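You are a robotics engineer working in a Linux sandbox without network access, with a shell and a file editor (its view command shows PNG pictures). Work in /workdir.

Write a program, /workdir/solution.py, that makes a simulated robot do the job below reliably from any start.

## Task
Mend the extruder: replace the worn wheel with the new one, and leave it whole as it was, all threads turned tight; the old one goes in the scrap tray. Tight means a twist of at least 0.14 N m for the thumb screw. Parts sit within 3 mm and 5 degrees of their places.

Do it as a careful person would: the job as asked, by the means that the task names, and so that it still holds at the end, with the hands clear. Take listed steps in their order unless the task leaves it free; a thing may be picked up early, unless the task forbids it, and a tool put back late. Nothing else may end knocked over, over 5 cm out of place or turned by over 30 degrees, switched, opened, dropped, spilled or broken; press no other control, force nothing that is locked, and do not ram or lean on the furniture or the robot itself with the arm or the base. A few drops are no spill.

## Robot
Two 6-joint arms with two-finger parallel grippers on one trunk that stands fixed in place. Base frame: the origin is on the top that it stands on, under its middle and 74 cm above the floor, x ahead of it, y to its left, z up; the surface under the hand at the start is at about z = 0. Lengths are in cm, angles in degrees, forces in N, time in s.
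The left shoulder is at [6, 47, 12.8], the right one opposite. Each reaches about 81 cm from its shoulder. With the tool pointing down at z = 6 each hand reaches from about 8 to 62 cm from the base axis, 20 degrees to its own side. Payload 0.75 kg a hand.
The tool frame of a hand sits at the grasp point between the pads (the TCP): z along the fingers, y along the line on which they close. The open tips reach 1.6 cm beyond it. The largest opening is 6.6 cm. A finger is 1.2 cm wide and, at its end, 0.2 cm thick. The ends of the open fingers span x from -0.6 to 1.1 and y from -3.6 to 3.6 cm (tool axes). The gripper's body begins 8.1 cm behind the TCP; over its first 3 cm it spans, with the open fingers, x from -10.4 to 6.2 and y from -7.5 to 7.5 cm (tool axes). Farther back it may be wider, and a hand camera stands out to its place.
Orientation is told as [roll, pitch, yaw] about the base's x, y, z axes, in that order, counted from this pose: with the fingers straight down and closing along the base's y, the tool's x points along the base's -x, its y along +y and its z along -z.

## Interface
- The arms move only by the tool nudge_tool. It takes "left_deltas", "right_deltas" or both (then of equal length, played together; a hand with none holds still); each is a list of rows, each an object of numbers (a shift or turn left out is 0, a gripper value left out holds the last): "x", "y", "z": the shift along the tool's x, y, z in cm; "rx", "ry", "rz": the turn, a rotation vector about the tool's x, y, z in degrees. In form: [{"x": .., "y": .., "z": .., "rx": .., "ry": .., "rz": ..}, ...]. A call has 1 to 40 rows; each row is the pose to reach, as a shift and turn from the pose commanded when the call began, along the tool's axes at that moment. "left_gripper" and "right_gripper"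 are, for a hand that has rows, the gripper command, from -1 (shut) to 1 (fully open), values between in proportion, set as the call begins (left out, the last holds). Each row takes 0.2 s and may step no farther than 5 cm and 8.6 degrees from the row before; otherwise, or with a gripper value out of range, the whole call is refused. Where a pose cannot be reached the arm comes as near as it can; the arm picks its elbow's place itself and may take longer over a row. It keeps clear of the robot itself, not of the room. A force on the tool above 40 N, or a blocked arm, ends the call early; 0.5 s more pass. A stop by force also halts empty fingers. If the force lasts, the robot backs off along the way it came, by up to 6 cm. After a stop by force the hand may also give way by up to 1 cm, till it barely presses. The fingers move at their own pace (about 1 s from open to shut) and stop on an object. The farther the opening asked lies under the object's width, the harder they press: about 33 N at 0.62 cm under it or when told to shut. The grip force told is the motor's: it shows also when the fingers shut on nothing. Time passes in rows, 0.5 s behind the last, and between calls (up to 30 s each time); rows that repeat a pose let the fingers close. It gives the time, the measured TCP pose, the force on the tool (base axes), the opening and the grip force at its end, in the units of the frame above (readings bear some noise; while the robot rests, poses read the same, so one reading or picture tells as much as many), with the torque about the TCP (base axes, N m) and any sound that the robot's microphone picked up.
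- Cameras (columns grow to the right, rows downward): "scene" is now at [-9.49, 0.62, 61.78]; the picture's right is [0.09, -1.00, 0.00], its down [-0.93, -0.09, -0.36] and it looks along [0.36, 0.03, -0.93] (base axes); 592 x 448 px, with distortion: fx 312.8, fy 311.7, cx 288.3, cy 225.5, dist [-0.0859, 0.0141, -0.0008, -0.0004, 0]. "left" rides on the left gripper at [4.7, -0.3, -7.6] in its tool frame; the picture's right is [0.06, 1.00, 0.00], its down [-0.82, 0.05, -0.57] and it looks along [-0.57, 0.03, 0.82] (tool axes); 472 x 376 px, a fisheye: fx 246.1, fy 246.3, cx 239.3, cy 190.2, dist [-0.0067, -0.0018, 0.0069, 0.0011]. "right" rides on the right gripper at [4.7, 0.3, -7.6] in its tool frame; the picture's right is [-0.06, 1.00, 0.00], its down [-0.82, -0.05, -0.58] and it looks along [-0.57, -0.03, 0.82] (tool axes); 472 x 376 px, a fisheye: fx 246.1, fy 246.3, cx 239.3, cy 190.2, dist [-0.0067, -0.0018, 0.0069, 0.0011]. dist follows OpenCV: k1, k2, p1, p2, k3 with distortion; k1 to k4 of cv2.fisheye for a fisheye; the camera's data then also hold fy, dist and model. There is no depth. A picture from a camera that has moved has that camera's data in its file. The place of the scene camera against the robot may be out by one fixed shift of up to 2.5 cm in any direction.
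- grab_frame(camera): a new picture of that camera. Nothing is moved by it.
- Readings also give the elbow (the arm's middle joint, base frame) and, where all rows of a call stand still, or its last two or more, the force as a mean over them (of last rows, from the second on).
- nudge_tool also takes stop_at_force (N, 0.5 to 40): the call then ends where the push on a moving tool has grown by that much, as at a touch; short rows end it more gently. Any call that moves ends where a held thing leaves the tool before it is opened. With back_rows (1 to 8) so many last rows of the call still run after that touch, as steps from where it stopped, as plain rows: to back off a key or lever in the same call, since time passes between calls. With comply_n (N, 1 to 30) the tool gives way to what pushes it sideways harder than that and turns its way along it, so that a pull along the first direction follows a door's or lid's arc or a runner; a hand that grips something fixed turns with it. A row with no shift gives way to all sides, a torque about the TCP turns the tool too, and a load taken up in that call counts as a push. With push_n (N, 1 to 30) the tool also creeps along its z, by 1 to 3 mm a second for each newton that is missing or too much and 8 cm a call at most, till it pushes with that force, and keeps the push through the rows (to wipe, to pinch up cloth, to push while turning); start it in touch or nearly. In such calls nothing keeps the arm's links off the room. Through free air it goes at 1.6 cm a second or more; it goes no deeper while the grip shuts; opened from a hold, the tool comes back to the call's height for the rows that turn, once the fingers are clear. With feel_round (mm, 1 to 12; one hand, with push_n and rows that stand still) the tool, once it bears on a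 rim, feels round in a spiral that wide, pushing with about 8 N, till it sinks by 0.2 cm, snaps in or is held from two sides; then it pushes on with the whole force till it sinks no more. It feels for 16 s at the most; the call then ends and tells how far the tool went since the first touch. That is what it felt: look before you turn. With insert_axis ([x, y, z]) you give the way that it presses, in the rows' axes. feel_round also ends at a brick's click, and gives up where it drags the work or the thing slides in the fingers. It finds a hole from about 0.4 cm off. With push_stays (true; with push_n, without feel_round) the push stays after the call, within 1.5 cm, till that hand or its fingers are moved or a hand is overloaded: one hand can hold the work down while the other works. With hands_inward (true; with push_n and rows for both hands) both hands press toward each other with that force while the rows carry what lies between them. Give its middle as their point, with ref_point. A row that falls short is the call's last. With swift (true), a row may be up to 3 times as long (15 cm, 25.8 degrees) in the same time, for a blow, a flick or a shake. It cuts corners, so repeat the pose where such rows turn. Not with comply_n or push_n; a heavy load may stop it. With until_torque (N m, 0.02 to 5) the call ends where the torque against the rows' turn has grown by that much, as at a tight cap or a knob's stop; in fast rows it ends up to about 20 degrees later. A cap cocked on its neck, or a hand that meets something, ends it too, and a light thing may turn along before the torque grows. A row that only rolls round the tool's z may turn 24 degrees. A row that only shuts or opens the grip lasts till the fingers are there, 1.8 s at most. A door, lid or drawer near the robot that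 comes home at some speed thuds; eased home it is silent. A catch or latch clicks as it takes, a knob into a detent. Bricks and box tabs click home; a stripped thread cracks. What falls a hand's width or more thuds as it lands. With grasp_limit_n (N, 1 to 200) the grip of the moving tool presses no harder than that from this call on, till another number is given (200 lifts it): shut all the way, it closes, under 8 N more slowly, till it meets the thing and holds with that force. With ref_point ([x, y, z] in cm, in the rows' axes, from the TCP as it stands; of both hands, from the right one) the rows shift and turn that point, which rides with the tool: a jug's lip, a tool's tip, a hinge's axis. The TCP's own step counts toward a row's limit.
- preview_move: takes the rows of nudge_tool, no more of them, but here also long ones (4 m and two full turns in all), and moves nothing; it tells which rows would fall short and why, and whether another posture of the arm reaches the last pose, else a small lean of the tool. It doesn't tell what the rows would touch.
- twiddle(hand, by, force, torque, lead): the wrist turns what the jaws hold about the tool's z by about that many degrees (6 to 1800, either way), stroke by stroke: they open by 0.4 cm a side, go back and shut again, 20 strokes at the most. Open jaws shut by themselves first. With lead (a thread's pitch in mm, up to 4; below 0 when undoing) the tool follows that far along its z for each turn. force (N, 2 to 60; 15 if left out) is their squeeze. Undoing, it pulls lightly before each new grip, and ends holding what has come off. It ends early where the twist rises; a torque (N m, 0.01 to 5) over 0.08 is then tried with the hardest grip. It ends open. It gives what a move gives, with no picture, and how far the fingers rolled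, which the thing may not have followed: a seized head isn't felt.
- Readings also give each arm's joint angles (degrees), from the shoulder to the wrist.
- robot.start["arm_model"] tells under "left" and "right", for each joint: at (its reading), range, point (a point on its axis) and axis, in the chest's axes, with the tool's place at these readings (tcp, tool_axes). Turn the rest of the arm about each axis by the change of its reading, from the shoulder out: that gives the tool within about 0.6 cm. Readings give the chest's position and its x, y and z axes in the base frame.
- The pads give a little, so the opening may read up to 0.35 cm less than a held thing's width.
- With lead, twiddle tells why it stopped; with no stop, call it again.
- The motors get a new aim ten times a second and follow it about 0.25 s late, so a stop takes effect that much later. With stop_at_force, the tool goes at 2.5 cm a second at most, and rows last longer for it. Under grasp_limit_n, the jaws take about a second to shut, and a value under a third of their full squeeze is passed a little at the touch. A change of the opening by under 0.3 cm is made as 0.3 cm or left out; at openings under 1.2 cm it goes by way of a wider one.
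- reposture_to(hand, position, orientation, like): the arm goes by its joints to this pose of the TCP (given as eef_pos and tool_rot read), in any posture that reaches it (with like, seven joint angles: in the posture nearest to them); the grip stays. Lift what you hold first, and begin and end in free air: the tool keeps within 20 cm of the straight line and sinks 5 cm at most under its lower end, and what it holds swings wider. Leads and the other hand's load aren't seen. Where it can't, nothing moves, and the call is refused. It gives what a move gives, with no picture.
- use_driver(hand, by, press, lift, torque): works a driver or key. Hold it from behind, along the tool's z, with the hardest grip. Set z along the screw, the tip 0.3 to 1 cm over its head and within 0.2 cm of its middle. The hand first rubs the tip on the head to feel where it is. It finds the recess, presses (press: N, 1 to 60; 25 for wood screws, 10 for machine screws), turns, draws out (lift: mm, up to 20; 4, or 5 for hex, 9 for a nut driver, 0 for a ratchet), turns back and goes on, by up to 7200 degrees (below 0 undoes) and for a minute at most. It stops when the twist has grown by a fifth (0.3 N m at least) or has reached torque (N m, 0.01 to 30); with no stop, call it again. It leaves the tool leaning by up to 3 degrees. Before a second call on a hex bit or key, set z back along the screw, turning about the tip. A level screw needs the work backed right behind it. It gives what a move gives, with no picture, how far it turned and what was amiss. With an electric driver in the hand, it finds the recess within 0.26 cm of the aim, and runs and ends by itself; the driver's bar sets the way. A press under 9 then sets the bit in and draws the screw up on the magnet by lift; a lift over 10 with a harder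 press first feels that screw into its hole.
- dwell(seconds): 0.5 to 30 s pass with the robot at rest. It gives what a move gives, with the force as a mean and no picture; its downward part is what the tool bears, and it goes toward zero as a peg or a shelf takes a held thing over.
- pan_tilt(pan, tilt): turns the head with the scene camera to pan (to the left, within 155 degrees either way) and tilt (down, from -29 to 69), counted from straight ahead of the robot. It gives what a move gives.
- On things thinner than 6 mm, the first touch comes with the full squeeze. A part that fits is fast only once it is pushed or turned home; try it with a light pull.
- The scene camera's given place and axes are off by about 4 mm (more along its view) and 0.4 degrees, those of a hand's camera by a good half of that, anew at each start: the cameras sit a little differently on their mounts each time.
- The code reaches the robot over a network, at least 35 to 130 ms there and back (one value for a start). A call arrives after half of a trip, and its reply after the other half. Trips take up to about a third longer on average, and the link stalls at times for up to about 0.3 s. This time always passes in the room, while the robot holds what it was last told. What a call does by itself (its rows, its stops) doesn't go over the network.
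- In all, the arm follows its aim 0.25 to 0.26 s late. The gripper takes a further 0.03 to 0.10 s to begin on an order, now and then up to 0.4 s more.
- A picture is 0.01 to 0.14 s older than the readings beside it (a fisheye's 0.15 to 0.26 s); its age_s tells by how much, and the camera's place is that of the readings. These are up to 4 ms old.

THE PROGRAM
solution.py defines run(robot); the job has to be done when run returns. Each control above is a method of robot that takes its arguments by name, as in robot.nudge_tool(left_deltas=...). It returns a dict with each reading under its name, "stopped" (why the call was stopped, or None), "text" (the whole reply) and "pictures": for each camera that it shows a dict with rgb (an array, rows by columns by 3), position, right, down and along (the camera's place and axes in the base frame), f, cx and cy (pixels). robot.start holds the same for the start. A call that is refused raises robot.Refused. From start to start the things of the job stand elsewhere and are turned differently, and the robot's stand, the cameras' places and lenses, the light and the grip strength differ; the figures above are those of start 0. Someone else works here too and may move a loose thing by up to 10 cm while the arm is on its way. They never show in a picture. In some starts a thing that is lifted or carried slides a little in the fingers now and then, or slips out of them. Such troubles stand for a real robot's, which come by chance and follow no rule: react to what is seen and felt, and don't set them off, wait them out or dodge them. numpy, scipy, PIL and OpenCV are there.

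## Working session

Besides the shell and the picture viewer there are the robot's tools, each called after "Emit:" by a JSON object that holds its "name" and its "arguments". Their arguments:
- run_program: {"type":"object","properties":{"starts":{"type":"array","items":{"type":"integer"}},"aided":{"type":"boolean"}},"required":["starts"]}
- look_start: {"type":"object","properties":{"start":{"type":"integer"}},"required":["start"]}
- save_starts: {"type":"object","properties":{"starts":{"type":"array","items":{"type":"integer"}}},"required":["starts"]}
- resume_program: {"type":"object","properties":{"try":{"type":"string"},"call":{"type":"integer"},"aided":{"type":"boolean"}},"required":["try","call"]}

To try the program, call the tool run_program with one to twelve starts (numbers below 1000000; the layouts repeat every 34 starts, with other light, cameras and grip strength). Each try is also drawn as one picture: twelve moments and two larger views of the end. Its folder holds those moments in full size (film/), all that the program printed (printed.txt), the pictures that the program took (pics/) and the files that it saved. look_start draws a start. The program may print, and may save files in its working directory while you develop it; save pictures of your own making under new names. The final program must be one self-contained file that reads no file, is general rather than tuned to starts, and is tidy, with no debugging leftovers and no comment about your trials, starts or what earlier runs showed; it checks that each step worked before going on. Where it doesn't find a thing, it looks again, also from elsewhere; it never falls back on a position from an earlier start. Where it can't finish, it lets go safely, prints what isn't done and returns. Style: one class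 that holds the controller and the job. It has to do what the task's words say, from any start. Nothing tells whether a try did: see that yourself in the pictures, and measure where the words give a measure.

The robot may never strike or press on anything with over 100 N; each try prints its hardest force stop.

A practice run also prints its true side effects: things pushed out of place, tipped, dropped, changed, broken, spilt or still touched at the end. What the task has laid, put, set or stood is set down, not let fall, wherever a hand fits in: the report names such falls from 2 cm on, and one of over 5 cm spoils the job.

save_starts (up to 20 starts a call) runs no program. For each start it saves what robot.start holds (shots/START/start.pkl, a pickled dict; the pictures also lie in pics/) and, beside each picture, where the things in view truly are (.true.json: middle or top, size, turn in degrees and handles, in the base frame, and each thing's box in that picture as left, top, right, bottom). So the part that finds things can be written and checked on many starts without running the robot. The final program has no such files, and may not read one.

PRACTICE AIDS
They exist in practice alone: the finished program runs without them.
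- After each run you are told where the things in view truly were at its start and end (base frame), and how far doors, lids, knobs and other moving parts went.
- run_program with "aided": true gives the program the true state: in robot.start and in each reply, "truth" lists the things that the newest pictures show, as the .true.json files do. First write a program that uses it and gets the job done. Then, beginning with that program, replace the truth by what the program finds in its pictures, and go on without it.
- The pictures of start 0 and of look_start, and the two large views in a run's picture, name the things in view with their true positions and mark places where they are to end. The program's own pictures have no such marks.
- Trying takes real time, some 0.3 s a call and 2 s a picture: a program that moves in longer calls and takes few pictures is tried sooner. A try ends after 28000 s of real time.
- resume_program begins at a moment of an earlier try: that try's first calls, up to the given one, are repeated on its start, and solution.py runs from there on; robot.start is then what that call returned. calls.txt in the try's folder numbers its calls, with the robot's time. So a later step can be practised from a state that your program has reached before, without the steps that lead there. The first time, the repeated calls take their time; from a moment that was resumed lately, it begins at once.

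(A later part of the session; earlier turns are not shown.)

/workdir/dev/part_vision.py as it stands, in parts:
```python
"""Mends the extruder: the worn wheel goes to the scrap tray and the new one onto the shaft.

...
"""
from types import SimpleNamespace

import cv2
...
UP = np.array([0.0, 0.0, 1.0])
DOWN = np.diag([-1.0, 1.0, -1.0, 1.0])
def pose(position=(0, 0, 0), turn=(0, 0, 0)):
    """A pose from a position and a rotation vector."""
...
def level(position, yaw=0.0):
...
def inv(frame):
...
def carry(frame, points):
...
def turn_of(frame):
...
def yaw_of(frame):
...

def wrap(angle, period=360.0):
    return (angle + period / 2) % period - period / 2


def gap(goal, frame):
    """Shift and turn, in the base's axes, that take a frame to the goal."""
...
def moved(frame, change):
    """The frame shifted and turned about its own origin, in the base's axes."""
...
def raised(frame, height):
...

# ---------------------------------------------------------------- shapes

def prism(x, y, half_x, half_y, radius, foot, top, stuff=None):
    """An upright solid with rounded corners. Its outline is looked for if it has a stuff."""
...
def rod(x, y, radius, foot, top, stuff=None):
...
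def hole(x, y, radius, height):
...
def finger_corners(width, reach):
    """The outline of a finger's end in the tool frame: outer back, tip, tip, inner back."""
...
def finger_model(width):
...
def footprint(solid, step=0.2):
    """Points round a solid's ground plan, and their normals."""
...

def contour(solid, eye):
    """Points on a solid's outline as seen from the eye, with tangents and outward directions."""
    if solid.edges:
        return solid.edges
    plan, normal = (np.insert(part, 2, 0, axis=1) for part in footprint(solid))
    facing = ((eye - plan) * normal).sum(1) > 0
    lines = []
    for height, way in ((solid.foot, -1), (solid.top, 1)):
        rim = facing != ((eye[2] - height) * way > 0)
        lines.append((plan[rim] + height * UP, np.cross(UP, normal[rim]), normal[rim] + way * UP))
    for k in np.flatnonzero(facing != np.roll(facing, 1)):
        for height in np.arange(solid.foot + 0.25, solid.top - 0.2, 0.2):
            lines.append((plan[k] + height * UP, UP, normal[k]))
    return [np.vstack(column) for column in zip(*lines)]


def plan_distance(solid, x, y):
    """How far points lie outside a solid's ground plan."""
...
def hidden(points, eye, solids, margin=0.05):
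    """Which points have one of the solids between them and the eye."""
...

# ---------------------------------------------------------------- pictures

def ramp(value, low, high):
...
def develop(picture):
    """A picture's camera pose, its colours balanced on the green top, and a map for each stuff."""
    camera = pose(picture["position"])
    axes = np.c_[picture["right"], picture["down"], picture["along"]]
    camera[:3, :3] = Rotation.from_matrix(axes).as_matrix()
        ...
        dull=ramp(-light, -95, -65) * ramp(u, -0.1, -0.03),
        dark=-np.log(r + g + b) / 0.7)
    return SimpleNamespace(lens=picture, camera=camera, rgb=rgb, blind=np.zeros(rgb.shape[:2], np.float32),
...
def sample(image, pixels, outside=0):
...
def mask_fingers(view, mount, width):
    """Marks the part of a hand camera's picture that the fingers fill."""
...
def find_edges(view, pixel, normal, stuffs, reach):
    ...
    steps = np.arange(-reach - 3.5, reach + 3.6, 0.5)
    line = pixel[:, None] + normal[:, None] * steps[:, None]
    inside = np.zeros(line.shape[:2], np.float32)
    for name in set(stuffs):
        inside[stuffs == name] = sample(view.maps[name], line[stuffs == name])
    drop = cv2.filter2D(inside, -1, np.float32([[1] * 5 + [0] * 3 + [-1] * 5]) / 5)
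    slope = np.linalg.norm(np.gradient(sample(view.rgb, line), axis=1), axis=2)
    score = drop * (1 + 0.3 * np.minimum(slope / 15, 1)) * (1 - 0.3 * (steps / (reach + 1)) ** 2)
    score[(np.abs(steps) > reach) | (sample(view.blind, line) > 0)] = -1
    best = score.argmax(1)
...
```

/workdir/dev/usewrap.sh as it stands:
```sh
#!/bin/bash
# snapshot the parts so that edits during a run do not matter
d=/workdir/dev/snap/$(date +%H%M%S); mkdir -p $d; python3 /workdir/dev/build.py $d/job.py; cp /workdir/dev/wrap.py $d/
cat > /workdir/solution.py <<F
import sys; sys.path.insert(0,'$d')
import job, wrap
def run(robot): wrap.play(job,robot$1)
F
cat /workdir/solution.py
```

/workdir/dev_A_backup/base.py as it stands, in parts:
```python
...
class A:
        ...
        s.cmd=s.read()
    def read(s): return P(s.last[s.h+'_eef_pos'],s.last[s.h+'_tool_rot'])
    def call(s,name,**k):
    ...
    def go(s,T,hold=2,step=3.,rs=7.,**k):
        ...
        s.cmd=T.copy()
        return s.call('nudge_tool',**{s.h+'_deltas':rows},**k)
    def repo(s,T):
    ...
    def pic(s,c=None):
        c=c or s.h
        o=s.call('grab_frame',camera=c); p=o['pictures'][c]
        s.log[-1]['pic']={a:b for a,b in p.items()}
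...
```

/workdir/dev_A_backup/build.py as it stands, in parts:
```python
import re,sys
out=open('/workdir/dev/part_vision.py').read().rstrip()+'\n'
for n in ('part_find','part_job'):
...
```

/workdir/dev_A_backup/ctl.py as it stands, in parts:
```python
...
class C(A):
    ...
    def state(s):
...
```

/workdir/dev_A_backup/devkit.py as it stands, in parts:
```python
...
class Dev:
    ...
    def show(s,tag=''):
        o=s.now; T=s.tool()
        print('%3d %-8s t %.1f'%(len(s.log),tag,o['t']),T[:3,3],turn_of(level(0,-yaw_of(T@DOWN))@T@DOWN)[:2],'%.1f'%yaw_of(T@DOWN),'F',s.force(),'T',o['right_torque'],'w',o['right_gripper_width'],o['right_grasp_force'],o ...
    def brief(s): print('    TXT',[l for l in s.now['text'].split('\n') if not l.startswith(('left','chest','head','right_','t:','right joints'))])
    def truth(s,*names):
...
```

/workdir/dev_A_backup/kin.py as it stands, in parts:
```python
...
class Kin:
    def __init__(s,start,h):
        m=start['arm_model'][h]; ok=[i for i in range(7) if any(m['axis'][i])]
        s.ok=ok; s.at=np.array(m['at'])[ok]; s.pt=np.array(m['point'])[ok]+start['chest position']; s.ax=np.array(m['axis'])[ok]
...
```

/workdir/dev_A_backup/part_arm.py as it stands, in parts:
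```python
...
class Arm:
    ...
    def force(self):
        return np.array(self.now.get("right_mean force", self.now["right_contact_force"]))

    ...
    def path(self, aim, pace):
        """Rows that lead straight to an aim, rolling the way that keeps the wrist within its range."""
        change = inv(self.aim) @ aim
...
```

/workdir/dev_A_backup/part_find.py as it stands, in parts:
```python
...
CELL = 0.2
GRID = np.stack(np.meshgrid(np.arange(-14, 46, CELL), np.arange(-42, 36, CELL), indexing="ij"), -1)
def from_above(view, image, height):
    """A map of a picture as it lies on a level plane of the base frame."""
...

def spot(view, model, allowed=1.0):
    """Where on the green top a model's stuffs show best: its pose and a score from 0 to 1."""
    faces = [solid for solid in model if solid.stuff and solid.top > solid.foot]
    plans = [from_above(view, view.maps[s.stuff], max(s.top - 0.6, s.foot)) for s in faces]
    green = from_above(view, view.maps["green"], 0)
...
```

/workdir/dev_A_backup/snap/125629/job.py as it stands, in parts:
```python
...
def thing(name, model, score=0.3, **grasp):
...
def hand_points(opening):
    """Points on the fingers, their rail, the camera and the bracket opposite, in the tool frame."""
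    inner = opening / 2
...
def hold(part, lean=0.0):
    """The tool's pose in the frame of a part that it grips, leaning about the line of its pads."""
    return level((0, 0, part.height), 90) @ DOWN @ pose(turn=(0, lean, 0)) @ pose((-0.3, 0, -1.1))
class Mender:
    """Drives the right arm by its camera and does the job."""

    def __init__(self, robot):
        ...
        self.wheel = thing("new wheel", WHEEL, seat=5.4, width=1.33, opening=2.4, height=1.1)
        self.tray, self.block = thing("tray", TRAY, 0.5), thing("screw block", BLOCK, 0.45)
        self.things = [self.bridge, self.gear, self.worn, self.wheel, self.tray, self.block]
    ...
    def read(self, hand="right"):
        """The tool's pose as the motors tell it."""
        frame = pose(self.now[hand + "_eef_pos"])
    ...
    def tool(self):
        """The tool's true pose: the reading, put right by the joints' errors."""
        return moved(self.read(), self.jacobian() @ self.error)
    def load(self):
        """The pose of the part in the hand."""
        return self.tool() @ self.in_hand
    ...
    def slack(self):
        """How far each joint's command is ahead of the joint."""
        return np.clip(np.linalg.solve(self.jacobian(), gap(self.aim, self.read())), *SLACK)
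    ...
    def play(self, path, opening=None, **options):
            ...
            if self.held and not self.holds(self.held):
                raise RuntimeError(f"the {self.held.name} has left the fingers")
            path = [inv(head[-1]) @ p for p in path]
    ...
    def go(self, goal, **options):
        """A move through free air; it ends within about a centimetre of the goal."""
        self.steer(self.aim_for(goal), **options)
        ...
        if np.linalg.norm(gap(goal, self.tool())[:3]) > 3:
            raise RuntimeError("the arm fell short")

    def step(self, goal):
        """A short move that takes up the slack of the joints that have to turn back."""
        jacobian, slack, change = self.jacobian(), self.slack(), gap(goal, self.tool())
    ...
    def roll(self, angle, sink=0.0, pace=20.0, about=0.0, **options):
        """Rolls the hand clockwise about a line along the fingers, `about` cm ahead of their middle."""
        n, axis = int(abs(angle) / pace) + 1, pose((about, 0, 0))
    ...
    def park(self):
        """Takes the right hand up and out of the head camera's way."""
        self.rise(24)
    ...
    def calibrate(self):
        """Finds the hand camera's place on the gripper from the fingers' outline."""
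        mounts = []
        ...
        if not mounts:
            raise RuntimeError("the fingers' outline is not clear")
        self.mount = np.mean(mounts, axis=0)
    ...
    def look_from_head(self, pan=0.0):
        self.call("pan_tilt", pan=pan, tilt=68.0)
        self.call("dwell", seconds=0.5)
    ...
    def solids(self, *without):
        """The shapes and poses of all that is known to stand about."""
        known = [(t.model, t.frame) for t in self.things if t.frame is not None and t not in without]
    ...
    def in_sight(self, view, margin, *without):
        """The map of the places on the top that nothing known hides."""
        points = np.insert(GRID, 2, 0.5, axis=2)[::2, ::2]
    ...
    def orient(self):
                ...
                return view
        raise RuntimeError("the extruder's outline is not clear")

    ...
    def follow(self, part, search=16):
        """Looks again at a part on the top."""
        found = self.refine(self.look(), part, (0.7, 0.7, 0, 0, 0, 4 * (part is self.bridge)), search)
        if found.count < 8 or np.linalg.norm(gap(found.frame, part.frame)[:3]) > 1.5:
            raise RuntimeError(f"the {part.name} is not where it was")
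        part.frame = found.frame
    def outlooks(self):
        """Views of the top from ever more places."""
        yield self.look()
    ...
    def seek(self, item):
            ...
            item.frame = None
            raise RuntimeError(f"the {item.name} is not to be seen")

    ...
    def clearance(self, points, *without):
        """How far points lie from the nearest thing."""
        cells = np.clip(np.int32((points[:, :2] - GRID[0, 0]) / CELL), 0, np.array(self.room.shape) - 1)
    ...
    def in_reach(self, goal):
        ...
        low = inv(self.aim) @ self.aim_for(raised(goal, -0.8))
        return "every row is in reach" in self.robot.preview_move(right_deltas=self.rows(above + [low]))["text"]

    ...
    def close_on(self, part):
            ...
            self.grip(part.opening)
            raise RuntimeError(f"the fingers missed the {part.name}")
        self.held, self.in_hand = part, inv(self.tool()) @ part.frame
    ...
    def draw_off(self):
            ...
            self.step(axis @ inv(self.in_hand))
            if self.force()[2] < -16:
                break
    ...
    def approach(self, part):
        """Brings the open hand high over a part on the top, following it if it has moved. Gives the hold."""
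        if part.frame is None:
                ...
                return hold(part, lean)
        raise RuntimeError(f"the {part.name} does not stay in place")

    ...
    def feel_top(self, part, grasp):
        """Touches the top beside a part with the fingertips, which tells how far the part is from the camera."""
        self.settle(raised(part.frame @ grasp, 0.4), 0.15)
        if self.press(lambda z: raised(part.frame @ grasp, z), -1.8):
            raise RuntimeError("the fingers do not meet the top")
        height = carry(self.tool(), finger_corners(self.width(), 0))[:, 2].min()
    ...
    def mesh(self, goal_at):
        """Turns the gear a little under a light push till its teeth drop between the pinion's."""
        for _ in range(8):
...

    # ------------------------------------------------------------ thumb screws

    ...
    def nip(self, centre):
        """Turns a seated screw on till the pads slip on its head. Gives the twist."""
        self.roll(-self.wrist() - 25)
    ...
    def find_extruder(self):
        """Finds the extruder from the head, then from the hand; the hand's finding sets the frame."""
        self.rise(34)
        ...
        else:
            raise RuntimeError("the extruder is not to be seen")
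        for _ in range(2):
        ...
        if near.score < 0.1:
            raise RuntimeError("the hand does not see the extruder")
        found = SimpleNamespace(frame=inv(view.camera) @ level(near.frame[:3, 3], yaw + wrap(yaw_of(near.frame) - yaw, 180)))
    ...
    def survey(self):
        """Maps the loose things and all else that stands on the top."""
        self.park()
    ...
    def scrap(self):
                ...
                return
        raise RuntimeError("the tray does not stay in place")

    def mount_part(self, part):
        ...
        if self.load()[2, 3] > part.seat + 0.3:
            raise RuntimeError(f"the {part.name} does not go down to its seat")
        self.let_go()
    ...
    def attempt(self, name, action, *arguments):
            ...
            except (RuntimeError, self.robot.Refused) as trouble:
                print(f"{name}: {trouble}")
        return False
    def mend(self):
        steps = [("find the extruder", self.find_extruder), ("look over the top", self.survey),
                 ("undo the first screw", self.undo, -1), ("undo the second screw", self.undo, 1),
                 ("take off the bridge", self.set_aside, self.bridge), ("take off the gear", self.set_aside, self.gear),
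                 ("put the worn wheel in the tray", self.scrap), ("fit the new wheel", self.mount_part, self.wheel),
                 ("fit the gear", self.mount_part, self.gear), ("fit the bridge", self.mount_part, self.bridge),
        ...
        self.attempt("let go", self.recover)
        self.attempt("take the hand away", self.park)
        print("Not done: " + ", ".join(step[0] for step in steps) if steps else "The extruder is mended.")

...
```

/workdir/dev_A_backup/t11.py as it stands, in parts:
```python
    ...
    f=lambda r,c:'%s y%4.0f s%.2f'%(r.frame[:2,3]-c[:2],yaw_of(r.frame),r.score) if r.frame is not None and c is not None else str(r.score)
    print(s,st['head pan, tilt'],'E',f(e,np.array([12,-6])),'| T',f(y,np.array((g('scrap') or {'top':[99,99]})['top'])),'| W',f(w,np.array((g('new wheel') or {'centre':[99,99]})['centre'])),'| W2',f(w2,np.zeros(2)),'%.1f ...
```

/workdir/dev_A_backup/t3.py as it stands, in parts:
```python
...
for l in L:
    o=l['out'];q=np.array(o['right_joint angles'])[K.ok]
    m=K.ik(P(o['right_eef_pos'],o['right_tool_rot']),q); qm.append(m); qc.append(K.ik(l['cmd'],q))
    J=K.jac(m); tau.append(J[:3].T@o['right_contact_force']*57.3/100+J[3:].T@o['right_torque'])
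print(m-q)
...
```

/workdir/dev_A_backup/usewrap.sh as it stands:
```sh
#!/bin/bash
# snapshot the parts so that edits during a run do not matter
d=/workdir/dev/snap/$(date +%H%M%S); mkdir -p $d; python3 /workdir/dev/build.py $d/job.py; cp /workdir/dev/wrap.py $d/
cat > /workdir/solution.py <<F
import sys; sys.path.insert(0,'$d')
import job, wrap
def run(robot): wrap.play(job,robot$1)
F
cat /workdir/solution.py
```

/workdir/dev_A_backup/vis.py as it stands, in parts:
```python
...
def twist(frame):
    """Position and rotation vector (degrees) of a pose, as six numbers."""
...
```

```bash
cd /workdir && python3 - <<'E'
s=open('dev/part_vision.py').read()
s=s.replace('from types import SimpleNamespace\n','import heapq\nfrom types import SimpleNamespace\n')
s=s.replace('''def wrap(angle''','''def tilt_of(frame):
    return np.degrees(np.arccos(np.clip(frame[2, 2], -1, 1)))


def wrap(angle''')
s=s.replace('''# ---------------------------------------------------------------- shapes
''','''def line(change, roll, pace):
    """Poses that lead evenly to a change of pose, rolling about z by the given angle."""
    lean = turn_of(change @ level(0, -roll))
    n = int(max(np.linalg.norm(change[:3, 3]) / pace, np.hypot(np.linalg.norm(lean), roll) / 8)) + 1
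    return [pose(change[:3, 3] * s, lean * s) @ level(0, roll * s) for s in np.arange(1, n + 1) / n]


# ---------------------------------------------------------------- shapes
''')
s=s.replace('''def contour(solid''','''def rims(solid):
    plan = footprint(solid)[0]
    return np.vstack([np.insert(plan, 2, height, axis=1) for height in (solid.foot, solid.top)])


def contour(solid''')
s=s.replace("        dark=-np.log","        steel=ramp(u, -0.1, -0.05) * ramp(-u, -0.3, -0.2) * ramp(v, -0.4, -0.3),\n        dark=-np.log")
s=s.replace("line = pixel[:, None] + normal[:, None] * steps[:, None]","across = pixel[:, None] + normal[:, None] * steps[:, None]").replace("np.zeros(line.shape[:2]","np.zeros(across.shape[:2]").replace("line[stuffs == name]","across[stuffs == name]").replace("sample(view.rgb, line)","sample(view.rgb, across)").replace("sample(view.blind, line)","sample(view.blind, across)")
open('dev/part_vision.py','w').write(s)
s=open('dev/part_find.py').read()
s=s.replace('''def spot(view, model, allowed=1.0):
    """Where on the green top a model's stuffs show best: its pose and a score from 0 to 1."""
    faces = [solid for solid in model if solid.stuff and solid.top > solid.foot]
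''','''def spot(view, faces, allowed=1.0):
    """Where on the green top some solids' stuffs show best: their pose and a score from 0 to 1."""
''')
open('dev/part_find.py','w').write(s)
E
cat > dev/part_job.py <<'E'
from part_find import *

# ---------------------------------------------------------------- the things and the robot

POST, HOLE, TIP = 4.6, 2.4, 9.2
BODY = [prism(0, 0, 4.5, 7.0, 0.05, 0, 0.7, "wood"), prism(0, 0, 2.914, 5.62, 0.6, 4.55, 5.4, "yellow"),
        prism(0, 0, 2.2, 5.2, 0.3, 0.7, 4.55), prism(0, 0, 4.3, 1.35, 0.1, 5.4, 6.6), rod(0, 0, 0.27, 5.4, 9.25),
        rod(0, POST, 0.6, 5.4, 8.7), rod(0, -POST, 0.6, 5.4, 8.7), hole(0, POST, 0.27, 8.7), hole(0, -POST, 0.27, 8.7)]
WHOLE = [*BODY[:2], prism(0, 0, 1.2, 5.6, 0.6, 8.7, 9.5, "purple"), *BODY[2:], rod(0, 0, 2.4, 7.0, 7.6),
         rod(0, POST, 1.1, 9.5, 11.3), rod(0, -POST, 1.1, 9.5, 11.3)]
WHEEL = [rod(0, 0, 0.72, 0.08, 1.52, "brass"), hole(0, 0, 0.3, 1.52)]
WORN = [rod(0, 0, 0.72, 0.08, 1.52, "dull")]
GEAR = [rod(0, 0, 2.35, 0, 0.6, "white"), rod(0, 0, 0.9, 0.6, 1.6), hole(0, 0, 0.3, 1.6)]
BRIDGE = [prism(0, 0, 1.2, 5.6, 0.6, 0, 0.8, "purple"), *(hole(0, y, 0.3, 0.8) for y in (0, POST, -POST))]
SCREW = [rod(0, 0, 1.0, 1.2, 2.6, "steel"), rod(0, 0, 0.25, 0, 1.2, "steel")]
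TRAY = [prism(0, 0, 4.5, 6.0, 1.0, 0, 2.5, "red")]
BLOCK = [prism(0, 0, 2.2, 4.6, 0.43, 0, 1.8, "wood"), hole(0, HOLE, 0.28, 1.8), hole(0, -HOLE, 0.28, 1.8)]
MAST = [rod(0, 0, 4.7, 0, 6.2), rod(0, 0, 3.2, 6.2, 12.5)] + [rod(3 - 0.37 * z, 0, 2.6, z, z + 4) for z in range(12, 52, 4)]

TRAVEL = 16.0
SCREW_GRIP = 11.35
WRIST, WRIST_BACK, EASY_REACH = 160.0, 20.0, (20.0, 51.0)
PICK_LEAN, PUT_LEAN = 40, -50
SLACK = np.array([(-0.2, -2.75, -1.0, -0.4, -0.5, -0.4), (0.2, 0.3, 0.4, 0.4, 0.5, 0.4)])
SURE_SLACK = np.array([(9, -2.0, -0.55, 9, -0.2, 9), (-9, -0.25, 0.1, -9, 0.2, -9)])
JOINT_STEP = np.array([0.03, 0.12, 0.06, 0.06, 0.06, 0.15])
PECKS = 0.12 * np.array([(0, 0), (0, 0), (0, -1), (0, 1), (1, 0), (-1, 0), (0, -2), (0, 2), (0, -3), (0, 3)])


class Thing:
    """Something of the job. Its frame is its pose, or None while that is not known."""

    def __init__(self, name, model, score=0.3, **grasp):
        self.name, self.model, self.score = name, model, score
        self.frame = self.socket = self.last_socket = None
        self.tilt, self.lost = 0, False
        self.__dict__.update(grasp)


def socket(host, y, seat, mouth):
    """A place on a host where a part engages at the mouth's height and rests at the seat's."""
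    return SimpleNamespace(host=host, y=y, seat=seat, mouth=mouth)


def place_in(socket, height=None):
    return socket.host.frame @ level((0, socket.y, socket.seat if height is None else height))


def lowest(part, frame):
    return min(carry(frame, rims(solid))[:, 2].min() for solid in part.model)


def resting(part, tilt):
    """A part's pose on the top with its body over the origin, tipped toward y."""
    frame = pose(turn=(-tilt, 0, 0)) @ pose((0, 0, -(part.model[0].foot + part.model[0].top) / 2))
    return raised(frame, -lowest(part, frame)) if tilt else np.eye(4)


def ground(part):
    """The level pose on the top under a part that lies there."""
    return part.frame @ inv(resting(part, part.tilt))


def hand_points(opening):
    """Points on the fingers, their rail, the camera and the bracket opposite, in the tool frame."""
    inner = opening / 2
    slices = [(-0.1, 0.9, inner, inner + 0.2, 1.5), (-0.7, 1.2, inner, inner + 1.1, 0),
              (-1.4, 1.5, inner, inner + 2.4, -2), (-1.6, 1.6, inner, inner + 3, -4), (-1.6, 1.6, inner, inner + 3, -6),
              (-2.5, 2.5, 0, 7.5, -8.1), (-2.5, 2.5, 0, 7.5, -11), (3, 6.2, 0, 1.5, -6.5), (3, 6.2, 0, 1.5, -10),
              (-10.4, -4, 0, 2.8, -8.1), (-10.4, -4, 0, 2.8, -14)]
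    return np.array([(x, side * y, z) for x0, x1, y0, y1, z in slices for side in (1, -1)
                     for x in np.linspace(x0, x1, int((x1 - x0) / 2.5) + 2)
                     for y in np.linspace(y0, y1, int((y1 - y0) / 2.5) + 2)])


def hold(part, lean=0.0):
    """The tool's pose in the frame of a part that it grips, leaning about the line of its pads."""
    return level((0, 0, part.height), 90) @ DOWN @ pose(turn=(0, lean, 0)) @ pose((-0.3, 0, -1.1))


def hold_on_top(part, lean):
    """The same for a part as it lies on the top, with the lean from the upright and the fingertips clear."""
    rest = resting(part, part.tilt)
    tool = rest @ hold(part, lean - part.tilt)
    return inv(rest) @ raised(tool, max(0.2 - carry(tool, finger_corners(0, 0))[:, 2].min(), 0) * bool(part.tilt))


class Mender:
    """Drives the right arm by its camera and does the job."""

    def __init__(self, robot):
        self.robot, self.now = robot, robot.start
        self.arm = robot.start["arm_model"]["right"]
        self.shoulder = np.array(self.arm["point"][0][:2])
        self.aim = self.read()
        self.error, self.head_shift = np.zeros(6), np.zeros(3)
        self.mount = self.room = self.held = self.in_hand = None
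        self.extruder = Thing("extruder", BODY)
        self.tray, self.block = Thing("tray", TRAY, 0.5), Thing("screw block", BLOCK, 0.45)
        self.bridge = Thing("bridge", BRIDGE, home=socket(self.extruder, 0, 8.7, TIP),
                            width=2.27, opening=3.8, height=0.65, tilts=(0,))
        self.gear = Thing("gear", GEAR, home=socket(self.extruder, 0, 7.0, TIP),
                          width=1.67, opening=3.2, height=1.3, tilts=(0,))
        self.worn, self.wheel = (Thing(name, model, home=socket(self.extruder, 0, 5.4, TIP),
                                       width=1.33, opening=2.4, height=1.1, tilts=(0, 90))
                                 for name, model in (("worn wheel", WORN), ("new wheel", WHEEL)))
        self.screws = [Thing(name, SCREW, home=socket(self.extruder, side * POST, 8.6, 9.5),
                             stand=socket(self.block, -side * HOLE, 0.6, 1.8),
                             width=1.85, opening=3.2, height=2.0, tilts=(90, 180), turned=1500)
                       for name, side in (("right screw", -1), ("left screw", 1))]
        self.things = [self.extruder, self.tray, self.block, self.bridge, self.gear, self.worn, self.wheel, *self.screws]

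    # ------------------------------------------------------------ readings

    def call(self, name, **arguments):
        reply = getattr(self.robot, name)(**arguments)
        if "right_eef_pos" in reply:
            self.now = reply
        return reply

    def read(self, hand="right"):
        """The tool's pose as the motors tell it."""
        frame = pose(self.now[hand + "_eef_pos"])
        frame[:3, :3] = Rotation.from_euler("xyz", self.now[hand + "_tool_rot"], degrees=True).as_matrix()
        return frame @ DOWN

    def jacobian(self):
        frame, lines = np.eye(4), []
        for at, angle, point, axis in zip(self.arm["at"], self.now["right_joint angles"],
                                          np.array(self.arm["point"]), np.array(self.arm["axis"])):
            if axis.any():
                lines.append((carry(frame, point), frame[:3, :3] @ axis))
                frame = frame @ pose(point, axis * (angle - at)) @ pose(-point)
        tcp = carry(frame, self.arm["tcp"])
        return np.array([np.r_[np.radians(np.cross(axis, tcp - point)), axis] for point, axis in lines]).T

    def tool(self):
        """The tool's true pose: the reading, put right by the joints' errors."""
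        return moved(self.read(), self.jacobian() @ self.error)

    def load(self):
        """The pose of the part in the hand."""
        return self.tool() @ self.in_hand

    def width(self):
        return self.now["right_gripper_width"]

    def wrist(self):
        return self.now["right_joint angles"][-1]

    def force(self):
        return np.array(self.now.get("right_mean force", self.now["right_contact_force"]))

    def bearing(self, frame):
        """The direction in which the arm points when the tool has this pose."""
        x, y = carry(frame, (0, 0, -WRIST_BACK))[:2] - self.shoulder
        return np.degrees(np.arctan2(y, x))

    def slack(self):
        """How far each joint's command is ahead of the joint."""
        return lsq_linear(self.jacobian(), gap(self.aim, self.read()), SLACK).x

    # ------------------------------------------------------------ moves

    @staticmethod
    def rows(path):
        return [dict(zip(("x", "y", "z", "rx", "ry", "rz"), np.r_[p[:3, 3], turn_of(p)].tolist())) for p in path]

    def path(self, aim, pace):
        """Rows that lead straight to an aim, rolling the way that keeps the wrist within its range."""
        change = inv(self.aim) @ aim
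        wrist = self.wrist() + self.bearing(aim) - self.bearing(self.aim)
        return line(change, wrap(wrist + yaw_of(change)) - wrist, pace)

    def play(self, path, opening=None):
        """Runs rows; a stop or the loss of the held part is trouble."""
        options = {} if opening is None else dict(right_gripper=float(np.clip(opening / 3.3 - 1, -1, 1)))
        while path:
            head, path = path[:40], path[40:]
            stopped = self.call("nudge_tool", right_deltas=self.rows(head), **options)["stopped"]
            self.aim = self.read() if stopped else self.aim @ head[-1]
            if stopped:
                raise RuntimeError(stopped)
            if self.held and not self.holds(self.held):
                raise RuntimeError(f"the {self.held.name} has left the fingers")
            path = [inv(head[-1]) @ p for p in path]

    def steer(self, aim, pace=3.0, opening=None):
        path = self.path(aim, pace)
        self.play(path + path[-1:], opening)

    def aim_for(self, goal):
        return moved(goal, np.r_[0.4 * UP, 0, 0, 0] - self.jacobian() @ self.error)

    def go(self, goal, opening=None):
        """A move through free air; it ends within about a centimetre of the goal."""
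        self.steer(self.aim_for(goal), opening=opening)
        self.aim = moved(self.read(), self.jacobian() @ self.slack())
        if np.linalg.norm(gap(goal, self.tool())[:3]) > 3:
            raise RuntimeError("the arm fell short")

    def step(self, goal):
        """A short move that takes up the slack of the joints that have to turn back."""
        jacobian, slack, change = self.jacobian(), self.slack(), gap(goal, self.tool())
        wanted = np.linalg.solve(jacobian, change)
        taken = np.where(wanted > 0, np.maximum(SURE_SLACK[1] - slack, 0), np.minimum(SURE_SLACK[0] - slack, 0))
        taken[np.abs(wanted) < JOINT_STEP] = 0
        self.steer(moved(self.aim, change + jacobian @ taken), pace=1.5)

    def settle(self, goal, tolerance=0.07, tries=5):
        for _ in range(tries):
            if (np.abs(gap(goal, self.tool())) < tolerance * np.array([1, 1, 2, 10, 10, 10])).all():
                return
            self.step(goal)

    def press(self, goal_at, floor, limit=7.0):
        """Steps down the line of poses goal_at(height) till it is held up or at the floor. Gives the height."""
        stalls, height = 0, self.tool()[2, 3] - goal_at(0)[2, 3]
        while height > floor:
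            self.step(goal_at(height - 0.3))
            before, height = height, self.tool()[2, 3] - goal_at(0)[2, 3]
            stalls = stalls + 1 if height > before - 0.12 else 0
            if self.force()[2] > (limit if stalls else limit + 3) or stalls == 3:
                break
        return height

    def roll(self, angle, sink=0.0, about=0.0):
        """Rolls the hand clockwise about a line along the fingers, `about` cm ahead of their middle."""
        n, axis = int(abs(angle) / 20) + 1, pose((about, 0, 0))
        self.play([axis @ level(sink * s * UP, angle * s) @ inv(axis) for s in np.arange(1, n + 1) / n])

    def grip(self, opening):
        self.play([np.eye(4)], opening)

    def holds(self, part):
        return abs(self.width() - part.width) < 0.35

    def rise(self, height=TRAVEL):
        if self.tool()[2, 3] < height - 1.5:
            self.go(raised(self.tool(), height - self.tool()[2, 3]))

    def over(self, goal, height=TRAVEL, opening=None):
        """Goes over a pose. The hand turns upright over the extruder, where it has room on all sides."""
        goal = raised(goal, height - goal[2, 3])
        self.rise()
        if abs(wrap(yaw_of(goal) - yaw_of(self.tool()))) > 10:
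            for frame in (self.tool(), goal):
                self.go(level(carry(self.extruder.frame, height * UP), yaw_of(frame)) @ DOWN)
        self.go(goal, opening)

    def park(self):
        """Takes the right hand up and out of the head camera's way."""
        self.rise(24)
        self.go(level((*self.shoulder + (14, 9), 30), 90) @ DOWN)

    def park_left(self):
        """Takes the left hand up, leaning so that its wrist stays in reach, and then aside."""
        start, shoulder = self.read("left"), np.array(self.robot.start["arm_model"]["left"]["point"][0])
        if start[1, 3] > shoulder[1] - 8:
            return
        axis = np.cross(start[:3, 3] - shoulder, UP)
        up = moved(start, np.r_[max(35 - start[2, 3], 0) * UP, 25 * axis / np.linalg.norm(axis)])
        for goal in (up, level((shoulder[0] + 24, shoulder[1], 35)) @ DOWN):
            change = inv(self.read("left")) @ goal
            self.call("nudge_tool", left_deltas=self.rows(line(change, yaw_of(change), 3.0)))
        if self.read("left")[1, 3] < shoulder[1] - 8:
            raise RuntimeError("the left hand does not go aside")

    # ------------------------------------------------------------ looking

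    def calibrate(self):
        """Finds the hand camera's place on the gripper from the fingers' outline."""
        mounts = []
        for opening in (6.6, 4.6, 2.6):
            self.play([np.eye(4)] * 3, opening)
            view = develop(self.call("grab_frame", camera="right")["pictures"]["right"])
            given = inv(view.camera) @ self.read()
            found = fit(view, finger_model(self.width()), given, given, (0.4, 0.4, 0.4, 0, 0, 0), 16)
            if found.share > 0.6:
                mounts.append(inv(found.frame))
        if not mounts:
            raise RuntimeError("the fingers' outline is not clear")
        self.mount = np.mean(mounts, axis=0)

    def look(self):
        view = develop(self.call("grab_frame", camera="right")["pictures"]["right"])
        mask_fingers(view, self.mount, self.width())
        view.camera = self.tool() @ self.mount
        if self.held:
            self.held.frame = self.load()
        return view

    def look_from_head(self, pan=0.0):
        self.call("pan_tilt", pan=pan, tilt=68.0)
        self.call("dwell", seconds=0.5)
        view = develop(self.call("grab_frame", camera="scene")["pictures"]["scene"])
        view.camera = pose(self.head_shift) @ view.camera
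        return view

    def solids(self, *without):
        """The shapes and poses of all that is known to stand about."""
        return [(t.model, t.frame) for t in self.things if t.frame is not None and t not in without] + [(MAST, np.eye(4))]

    def in_sight(self, view, margin, *without):
        """The map of the places on the top that nothing known hides."""
        points = np.insert(GRID, 2, 0.5, axis=2)[::2, ::2]
        covered = sum(hidden(carry(inv(frame), points.reshape(-1, 3)), carry(inv(frame), view.camera[:3, 3]), model, margin)
                      for model, frame in self.solids(*without))
        return cv2.resize(np.float32(covered == 0).reshape(points.shape[:2]), GRID.shape[1::-1])

    def refine(self, view, item, spread, search, pivot=None):
        """Fits a thing's outline near its known pose; the spread is along and about the pivot's axes."""
        local = inv(view.camera)
        found = fit(view, item.model, local @ item.frame, local @ (item.frame if pivot is None else pivot), spread, search,
                    [(model, local @ frame) for model, frame in self.solids(item)[:-1]])
        found.frame = view.camera @ found.frame
        return found

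    def orient(self, host):
        """Looks at the extruder or the block and takes the joints' errors from its outline."""
        view = self.look()
        for search in (10, 30):
            found = self.refine(view, host, (1, 1, 1, 3, 3, 3), search, self.tool())
            if found.share > 0.55 and found.count > 50:
                view.camera = host.frame @ inv(found.frame) @ view.camera
                self.error = np.linalg.solve(self.jacobian(), gap(view.camera @ inv(self.mount), self.read()))
                if self.held:
                    self.held.frame = self.load()
                return view
        host.lost = host is self.block
        raise RuntimeError(f"the outline of the {host.name} is not clear")

    def follow(self, part, search=16):
        """Looks again at a part on the top."""
        turn = 4 * (part is self.bridge or part.tilt == 90)
        found = self.refine(self.look(), part, (0.7, 0.7, 0, 0, 0, turn), search, ground(part))
        if found.count < 8 or np.linalg.norm(gap(found.frame, part.frame)[:3]) > 1.5:
            raise RuntimeError(f"the {part.name} is not where it was")
        part.frame = found.frame

    def outlooks(self):
        """Views of the top from ever more places."""
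        yield self.look()
        for yaw in (90, 180, 0, -80):
            self.over(level(self.extruder.frame[:3, 3], yaw) @ DOWN, 22)
            yield self.look()
        self.park()
        yield self.look_from_head()
        for x, y, yaw in ((2, -24, 90), (20, -24, 90), (20, -8, 0), (10, 6, 90), (4, -14, 160)):
            self.over(level((x, y, 0), yaw) @ DOWN, 26)
            yield self.look()

    def sight(self, view, item):
        """Looks for a thing anywhere on the top in one view; it keeps the turn that is nearest to the last."""
        found = spot(view, item.model[:1], self.in_sight(view, 0.2, item) * (self.room > 0))
        if found.score > item.score:
            yaw = yaw_of(self.extruder.frame if item.frame is None else ground(item))
            if item.model[0].radius < item.model[0].half_y:
                yaw += wrap(yaw_of(found.frame) - yaw, 180)
            item.frame = level(found.frame[:3, 3], yaw) @ resting(item, item.tilt)
        return found.score > item.score

    def seek(self, item):
        if not any(self.sight(view, item) for view in self.outlooks()):
            item.frame = None
            raise RuntimeError(f"the {item.name} is not to be seen")

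    # ------------------------------------------------------------ planning

    def clearance(self, points, *without):
        """How far points lie from the nearest thing."""
        cells = np.clip(np.int32((points[:, :2] - GRID[0, 0]) / CELL), 0, np.array(self.room.shape) - 1)
        least = self.room[tuple(cells.T)]
        for model, frame in self.solids(*without):
            x, y, z = carry(inv(frame), points).T
            for solid in model:
                least = np.minimum(least, np.maximum(plan_distance(solid, x, y), np.maximum(z - solid.top, solid.foot - z)))
        return least

    def crowding(self, goal, hand, *without):
        """How much nearer to things than is good the hand comes at a pose and on the way to it."""
        inward = (self.extruder.frame[:3, 3] - goal[:3, 3]) * (0.5, 0.5, 1) + TRAVEL * UP
        way = np.vstack([carry(goal, hand) + shift for shift in (0, 3 * UP, 7 * UP, 12 * UP, inward)])
        return max(1.5 - self.clearance(way, *without).min(), -5 * way[:, 2].min(), 0)

    def strain(self, goal):
        """How far the wrist would lie outside the arm's easy reach and roll."""
        reach = np.linalg.norm(carry(goal, -WRIST_BACK * UP)[:2] - self.shoulder)
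        return abs(reach - np.clip(reach, *EASY_REACH)) + max(abs(wrap(self.bearing(goal) - yaw_of(goal))) - WRIST + 10, 0)

    def in_reach(self, goal):
        above = self.path(self.aim_for(raised(goal, TRAVEL - goal[2, 3])), 6.0)[::-3][::-1]
        low = inv(self.aim) @ self.aim_for(raised(goal, -0.8))
        return "every row is in reach" in self.robot.preview_move(right_deltas=self.rows(above + [low]))["text"]

    def choose(self, options, opening, *without):
        """Of options (cost, tool poses, result), the result of the cheapest whose poses have room and are in reach."""
        queue = sorted((cost + 3 * sum(map(self.strain, goals)), False, k) for k, (cost, goals, _) in enumerate(options))
        hand, previews = hand_points(opening), 0
        while queue and previews < 60:
            cost, weighed, k = heapq.heappop(queue)
            _, goals, result = options[k]
            if weighed:
                previews += 1
                if all(map(self.in_reach, goals)):
                    return result
            elif (crowding := max(self.crowding(goal, hand, *without) for goal in goals)) < 2:
                heapq.heappush(queue, (cost + 20 * crowding, True, k))
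        raise RuntimeError("the hand has no way there")

    def free_place(self, part):
        """A pose for the held part on a bare piece of the top, as upright as the hand can put it."""
        stances = []
        for yaw in range(-180, 180, 45 if part.tilt else 90):
            for lean in (PICK_LEAN, 30, 20, 15, 0, -15, -20, -30, PUT_LEAN):
                frame = level(0, yaw_of(self.extruder.frame) + yaw) @ hold(part, lean) @ self.in_hand
                stances += [(tilt / 3 + abs(yaw) / 15, level(0, yaw_of(self.extruder.frame) + yaw), tilt)
                            for tilt in {0, *part.tilts} if abs(tilt_of(frame) - tilt) < 4]
        options = []
        for cost, turn, tilt in stances:
            frame = turn @ resting(part, tilt)
            outline = carry(frame, np.insert(footprint(part.model[0], 1.0)[0], 2, 0.3, axis=1))
            for x, y in np.mgrid[2:28:2, -34:6:2].reshape(2, -1).T:
                place = pose((x, y, 0)) @ frame
                goals = [place @ inv(self.in_hand)] + [raised(place @ hold(part, PICK_LEAN - tilt), 0.5)] * bool(tilt)
                options.append((cost + 20 * max(3.5 - self.clearance(outline + (x, y, 0), part).min(), 0)
                                + np.linalg.norm((x, y) - self.extruder.frame[:2, 3]) / 2, goals, place))
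        return self.choose(options, part.opening, part)

    # ------------------------------------------------------------ handling

    def close_on(self, part):
        self.play([np.eye(4)] * 2, 0)
        if not self.holds(part):
            part.lost = True
            self.grip(part.opening)
            raise RuntimeError(f"the fingers missed the {part.name}")
        self.held, self.in_hand = part, inv(self.tool()) @ part.frame

    def let_go(self):
        part, self.held = self.held, None
        part.frame = place_in(part.socket) if part.socket else self.load()
        self.grip(part.opening)

    def draw_off(self):
        """Lifts the held part straight up out of its socket."""
        part = self.held
        for _ in range(10):
            if self.load()[2, 3] > part.socket.mouth + 0.7:
                part.last_socket, part.socket = part.socket, None
                return
            shift = place_in(part.socket, self.load()[2, 3] + 0.8)[:3, 3] - self.load()[:3, 3]
            self.step(pose(shift) @ moved(self.load(), gap(level(self.load()[:3, 3], yaw_of(self.load())), self.load())) @ inv(self.in_hand))
            if self.force()[2] < -16:
                break
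        self.step(raised(self.tool(), -0.3))
        self.let_go()
        raise RuntimeError(f"the {part.name} does not come off")

    def take_off(self, part):
        socket = part.socket
        goal = place_in(socket) @ hold(part)
        above = raised(goal, socket.mouth - socket.seat + 0.8)
        self.over(goal, opening=part.opening)
        self.orient(socket.host)
        self.go(raised(above, 0.6))
        self.orient(socket.host)
        self.settle(raised(goal, 1.2), 0.12)
        self.settle(goal)
        part.frame = place_in(socket)
        self.close_on(part)
        self.draw_off()

    def approach(self, part):
        """Brings the open hand high over a part on the top, following it if it has moved. Gives the hold."""
        if part.frame is None:
            self.seek(part)
        for _ in range(4):
            rest, free = resting(part, part.tilt), part.tilt % 180 == 0 and part is not self.bridge
            yaws = range(0, 360, 15) if free else (0,) if part in self.screws else (0, 180)
            options = []
            for lean in (PICK_LEAN, 20, 0, -20) if part.tilt else (0, 15, -15, 30, -30):
                grasp = hold_on_top(part, lean)
                for known in (ground(part) @ level(0, yaw) for yaw in yaws):
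                    cost = abs(wrap(yaw_of(known))) / 30 + abs(lean - part.tilt) / 2
                    options.append((cost, [known @ rest @ grasp], (known @ rest, grasp)))
            known, grasp = self.choose(options, part.opening + 0.6, part)
            part.frame = known
            self.over(known @ grasp, opening=part.opening + 0.6)
            self.seek(part)
            if np.linalg.norm(gap(part.frame, known)[:2]) < 1.8 and np.linalg.norm(gap(self.tool(), known @ grasp)[:2]) < 3:
                return grasp
        raise RuntimeError(f"the {part.name} does not stay in place")

    def take_up(self, part):
        grasp = self.approach(part)
        self.go(raised(part.frame @ grasp, 4.5))
        self.follow(part, 24)
        self.settle(raised(part.frame @ grasp, 2.2), 0.15)
        self.follow(part)
        if part is self.wheel or part.tilt:
            self.feel_top(part, grasp)
        self.settle(part.frame @ grasp)
        self.follow(part, 8)
        self.settle(part.frame @ grasp, 0.1)
        self.close_on(part)
        spread = (0.3, 0.3, 0, 0, 0, 2 * (part is self.bridge))
        self.in_hand = inv(self.tool()) @ self.refine(self.look(), part, spread, 8, ground(part)).frame

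    def feel_top(self, part, grasp):
        """Touches the top beside a part with the fingertips, which tells how far the part is from the camera."""
        self.settle(raised(part.frame @ grasp, 0.6), 0.15)
        if self.press(lambda z: raised(part.frame @ grasp, z), -1.8) <= -1.8:
            raise RuntimeError("the fingers do not meet the top")
        height = carry(self.tool(), finger_corners(0, 0))[:, 2].min()
        part.frame = raised(part.frame, height - ground(part)[2, 3])
        self.step(part.frame @ grasp)
        self.follow(part)

    def fetch(self, part, lean=35):
        """Gets a part into the hand, leaning no more than this against its axis."""
        for _ in range(5):
            if self.held is not part:
                (self.take_off if part.socket else self.take_up)(part)
            if tilt_of(DOWN @ self.in_hand) < lean:
                return
            self.set_down(self.free_place(part))
            self.locate(part)
        raise RuntimeError(f"the {part.name} does not come upright")

    def set_down(self, place):
        part, goal = self.held, place @ inv(self.in_hand)
        self.over(goal)
        self.go(raised(goal, 2.6))
        self.settle(raised(goal, 1.4), 0.2)
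        if abs(self.press(lambda z: raised(goal, z), -1.2)) > 1.1:
            raise RuntimeError(f"the place for the {part.name} is not bare")
        self.let_go()
        part.frame, part.tilt = place, min((0, *part.tilts), key=lambda tilt: abs(tilt - tilt_of(place)))
        self.rise()

    def thread(self, part, socket):
        """Pecks the held part into the mouth of a socket, correcting the aim after each miss."""
        turn = self.choose([(abs(turn), [place_in(socket, socket.mouth) @ level(0, turn) @ inv(self.in_hand)], turn)
                            for turn in (0, 180)], part.opening, *self.things)
        offset = np.zeros(2)

        def goal_at(height):
            return place_in(socket, height) @ level((*offset, 0), turn) @ inv(self.in_hand)

        self.over(goal_at(socket.mouth))
        self.orient(socket.host)
        self.go(goal_at(socket.mouth + 1.6))
        part.last_socket = socket
        for offset in PECKS:
            self.settle(goal_at(socket.mouth + 0.9), 0.15, 2)
            self.watch_load(self.orient(socket.host))
            self.settle(goal_at(socket.mouth + 0.8), 0.06)
            if self.press(goal_at, socket.mouth - 0.35) <= socket.mouth - 0.35:
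                offset, part.socket = carry(inv(place_in(socket)), self.load()[:3, 3])[:2], socket
                return goal_at
            self.step(goal_at(socket.mouth + 1.1))
        raise RuntimeError(f"the {part.name} does not go into its place")

    def watch_load(self, view):
        """Measures how the bridge or the gear sits in the fingers."""
        if self.held in (self.bridge, self.gear):
            spread = (0.1, 0.15, 0.15, 2, 1, 1) if self.held is self.bridge else (0.05, 0.15, 0.02, 0, 0, 0)
            self.in_hand = inv(self.tool()) @ self.refine(view, self.held, spread, 8).frame

    def mesh(self, goal_at):
        """Turns the gear a little under a light push till its teeth drop between the pinion's."""
        floor = self.gear.home.seat + 0.3
        for _ in range(8):
            if self.press(goal_at, floor) <= floor:
                return
            self.steer(self.aim @ self.in_hand @ level(0, 2.5) @ inv(self.in_hand))
            self.in_hand = self.in_hand @ level(0, -2.5)

    def put(self, part, socket):
        """Takes a part from where it is and lets it down in a socket."""
        self.fetch(part, 55 if part in self.screws else 35)
        goal_at = self.thread(part, socket)
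        if part is self.gear:
            self.mesh(goal_at)
        if self.press(goal_at, socket.seat - 0.3, 12) > socket.seat + 0.3:
            raise RuntimeError(f"the {part.name} does not go down to its seat")
        self.let_go()
        part.tilt = 0
        self.rise()

    def locate(self, part):
        """Finds a part that has fallen, and how it lies."""
        raise RuntimeError("lost")

    # ------------------------------------------------------------ thumb screws

    def reach_screw(self, screw):
        goal = place_in(screw.home, SCREW_GRIP) @ level(0, 90) @ DOWN
        self.over(goal, opening=screw.opening)
        self.orient(self.extruder)
        self.go(raised(goal, 2.0))
        self.settle(raised(goal, 0.5), 0.15)
        self.orient(self.extruder)
        self.settle(goal, 0.06)
        return goal[:3, 3]

    def pinch(self, screw, centre, wrist, about=0.0):
        """Rolls the open hand to a wrist angle and shuts it on the screw's head."""
        self.roll(wrist - self.wrist())
        self.settle(level(centre, yaw_of(self.tool())) @ DOWN @ pose((-about, 0, 0)), 0.08, 4)
        self.play([np.eye(4)] * 2, 0)
        if not self.holds(screw):
            screw.lost = True
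            self.grip(screw.opening)
            raise RuntimeError(f"the fingers missed the head of the {screw.name}")

    def undo(self, screw):
        centre = self.reach_screw(screw)
        for k in range(6):
            self.pinch(screw, centre + 0.05 * k * UP, WRIST)
            self.roll(-2 * WRIST, -0.07)
            self.grip(screw.opening)
        screw.turned = 0
        self.roll(-self.wrist())

    def turn_in(self, screw, centre):
        """One stroke of the wrist, bit by bit. Gives False as soon as the screw resists."""
        self.pinch(screw, centre, -WRIST)
        free = True
        while free and self.wrist() < WRIST - 20:
            self.roll(32, 0.01)
            screw.turned += 32
            free = self.now["right_torque"][2] < 0.13 and np.linalg.norm(self.force()[:2]) < 14
        self.grip(screw.opening)
        return free

    def nip(self, screw, centre):
        """Turns a seated screw on till the pads slip on its head. Gives the twist."""
        self.pinch(screw, centre - 0.05 * UP, -25, 0.15)
        twists = []
        while len(twists) < 12 and np.linalg.norm(self.force()[:2]) < 20:
            self.roll(4, about=0.15)
            twists.append(self.now["right_torque"][2])
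        self.grip(screw.opening)
        return np.convolve(twists + [0, 0, 0], np.ones(3) / 3, "valid").max()

    # ------------------------------------------------------------ the job

    def find_extruder(self):
        """Finds the extruder from the head, then from the hand; the hand's finding sets the frame."""
        self.rise(34)
        self.park_left()
        self.park()
        self.calibrate()
        self.head_shift, self.error = np.zeros(3), np.zeros(6)
        for pan in (0, -25, 25):
            view = self.look_from_head(pan)
            rough = spot(view, WHOLE[:3])
            if rough.score > 0.2:
                break
        else:
            raise RuntimeError("the extruder is not to be seen")
        for _ in range(2):
            start = inv(view.camera) @ rough.frame
            rough.frame = view.camera @ fit(view, WHOLE, start, start, (1, 1, 1, 0, 0, 4), 6).frame
        yaw = yaw_of(rough.frame)
        self.go(level((*rough.frame[:2, 3], 19), yaw + 90) @ DOWN, 4.6)
        view = self.look()
        near = spot(view, WHOLE[:3], np.linalg.norm(GRID - rough.frame[:2, 3], axis=2) < 8)
        if near.score < 0.1:
            raise RuntimeError("the hand does not see the extruder")
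        found = SimpleNamespace(frame=inv(view.camera) @ level(near.frame[:3, 3], yaw + wrap(yaw_of(near.frame) - yaw, 180)))
        for _ in range(3):
            found = fit(view, WHOLE, found.frame, found.frame, (1, 1, 1, 4, 4, 4), 12)
        if found.share < 0.6:
            raise RuntimeError("the extruder's outline is not clear")
        seen = view.camera @ found.frame

        def upright(x):
            return level((*(seen[:2, 3] + x), 0), yaw)

        def errors(x):
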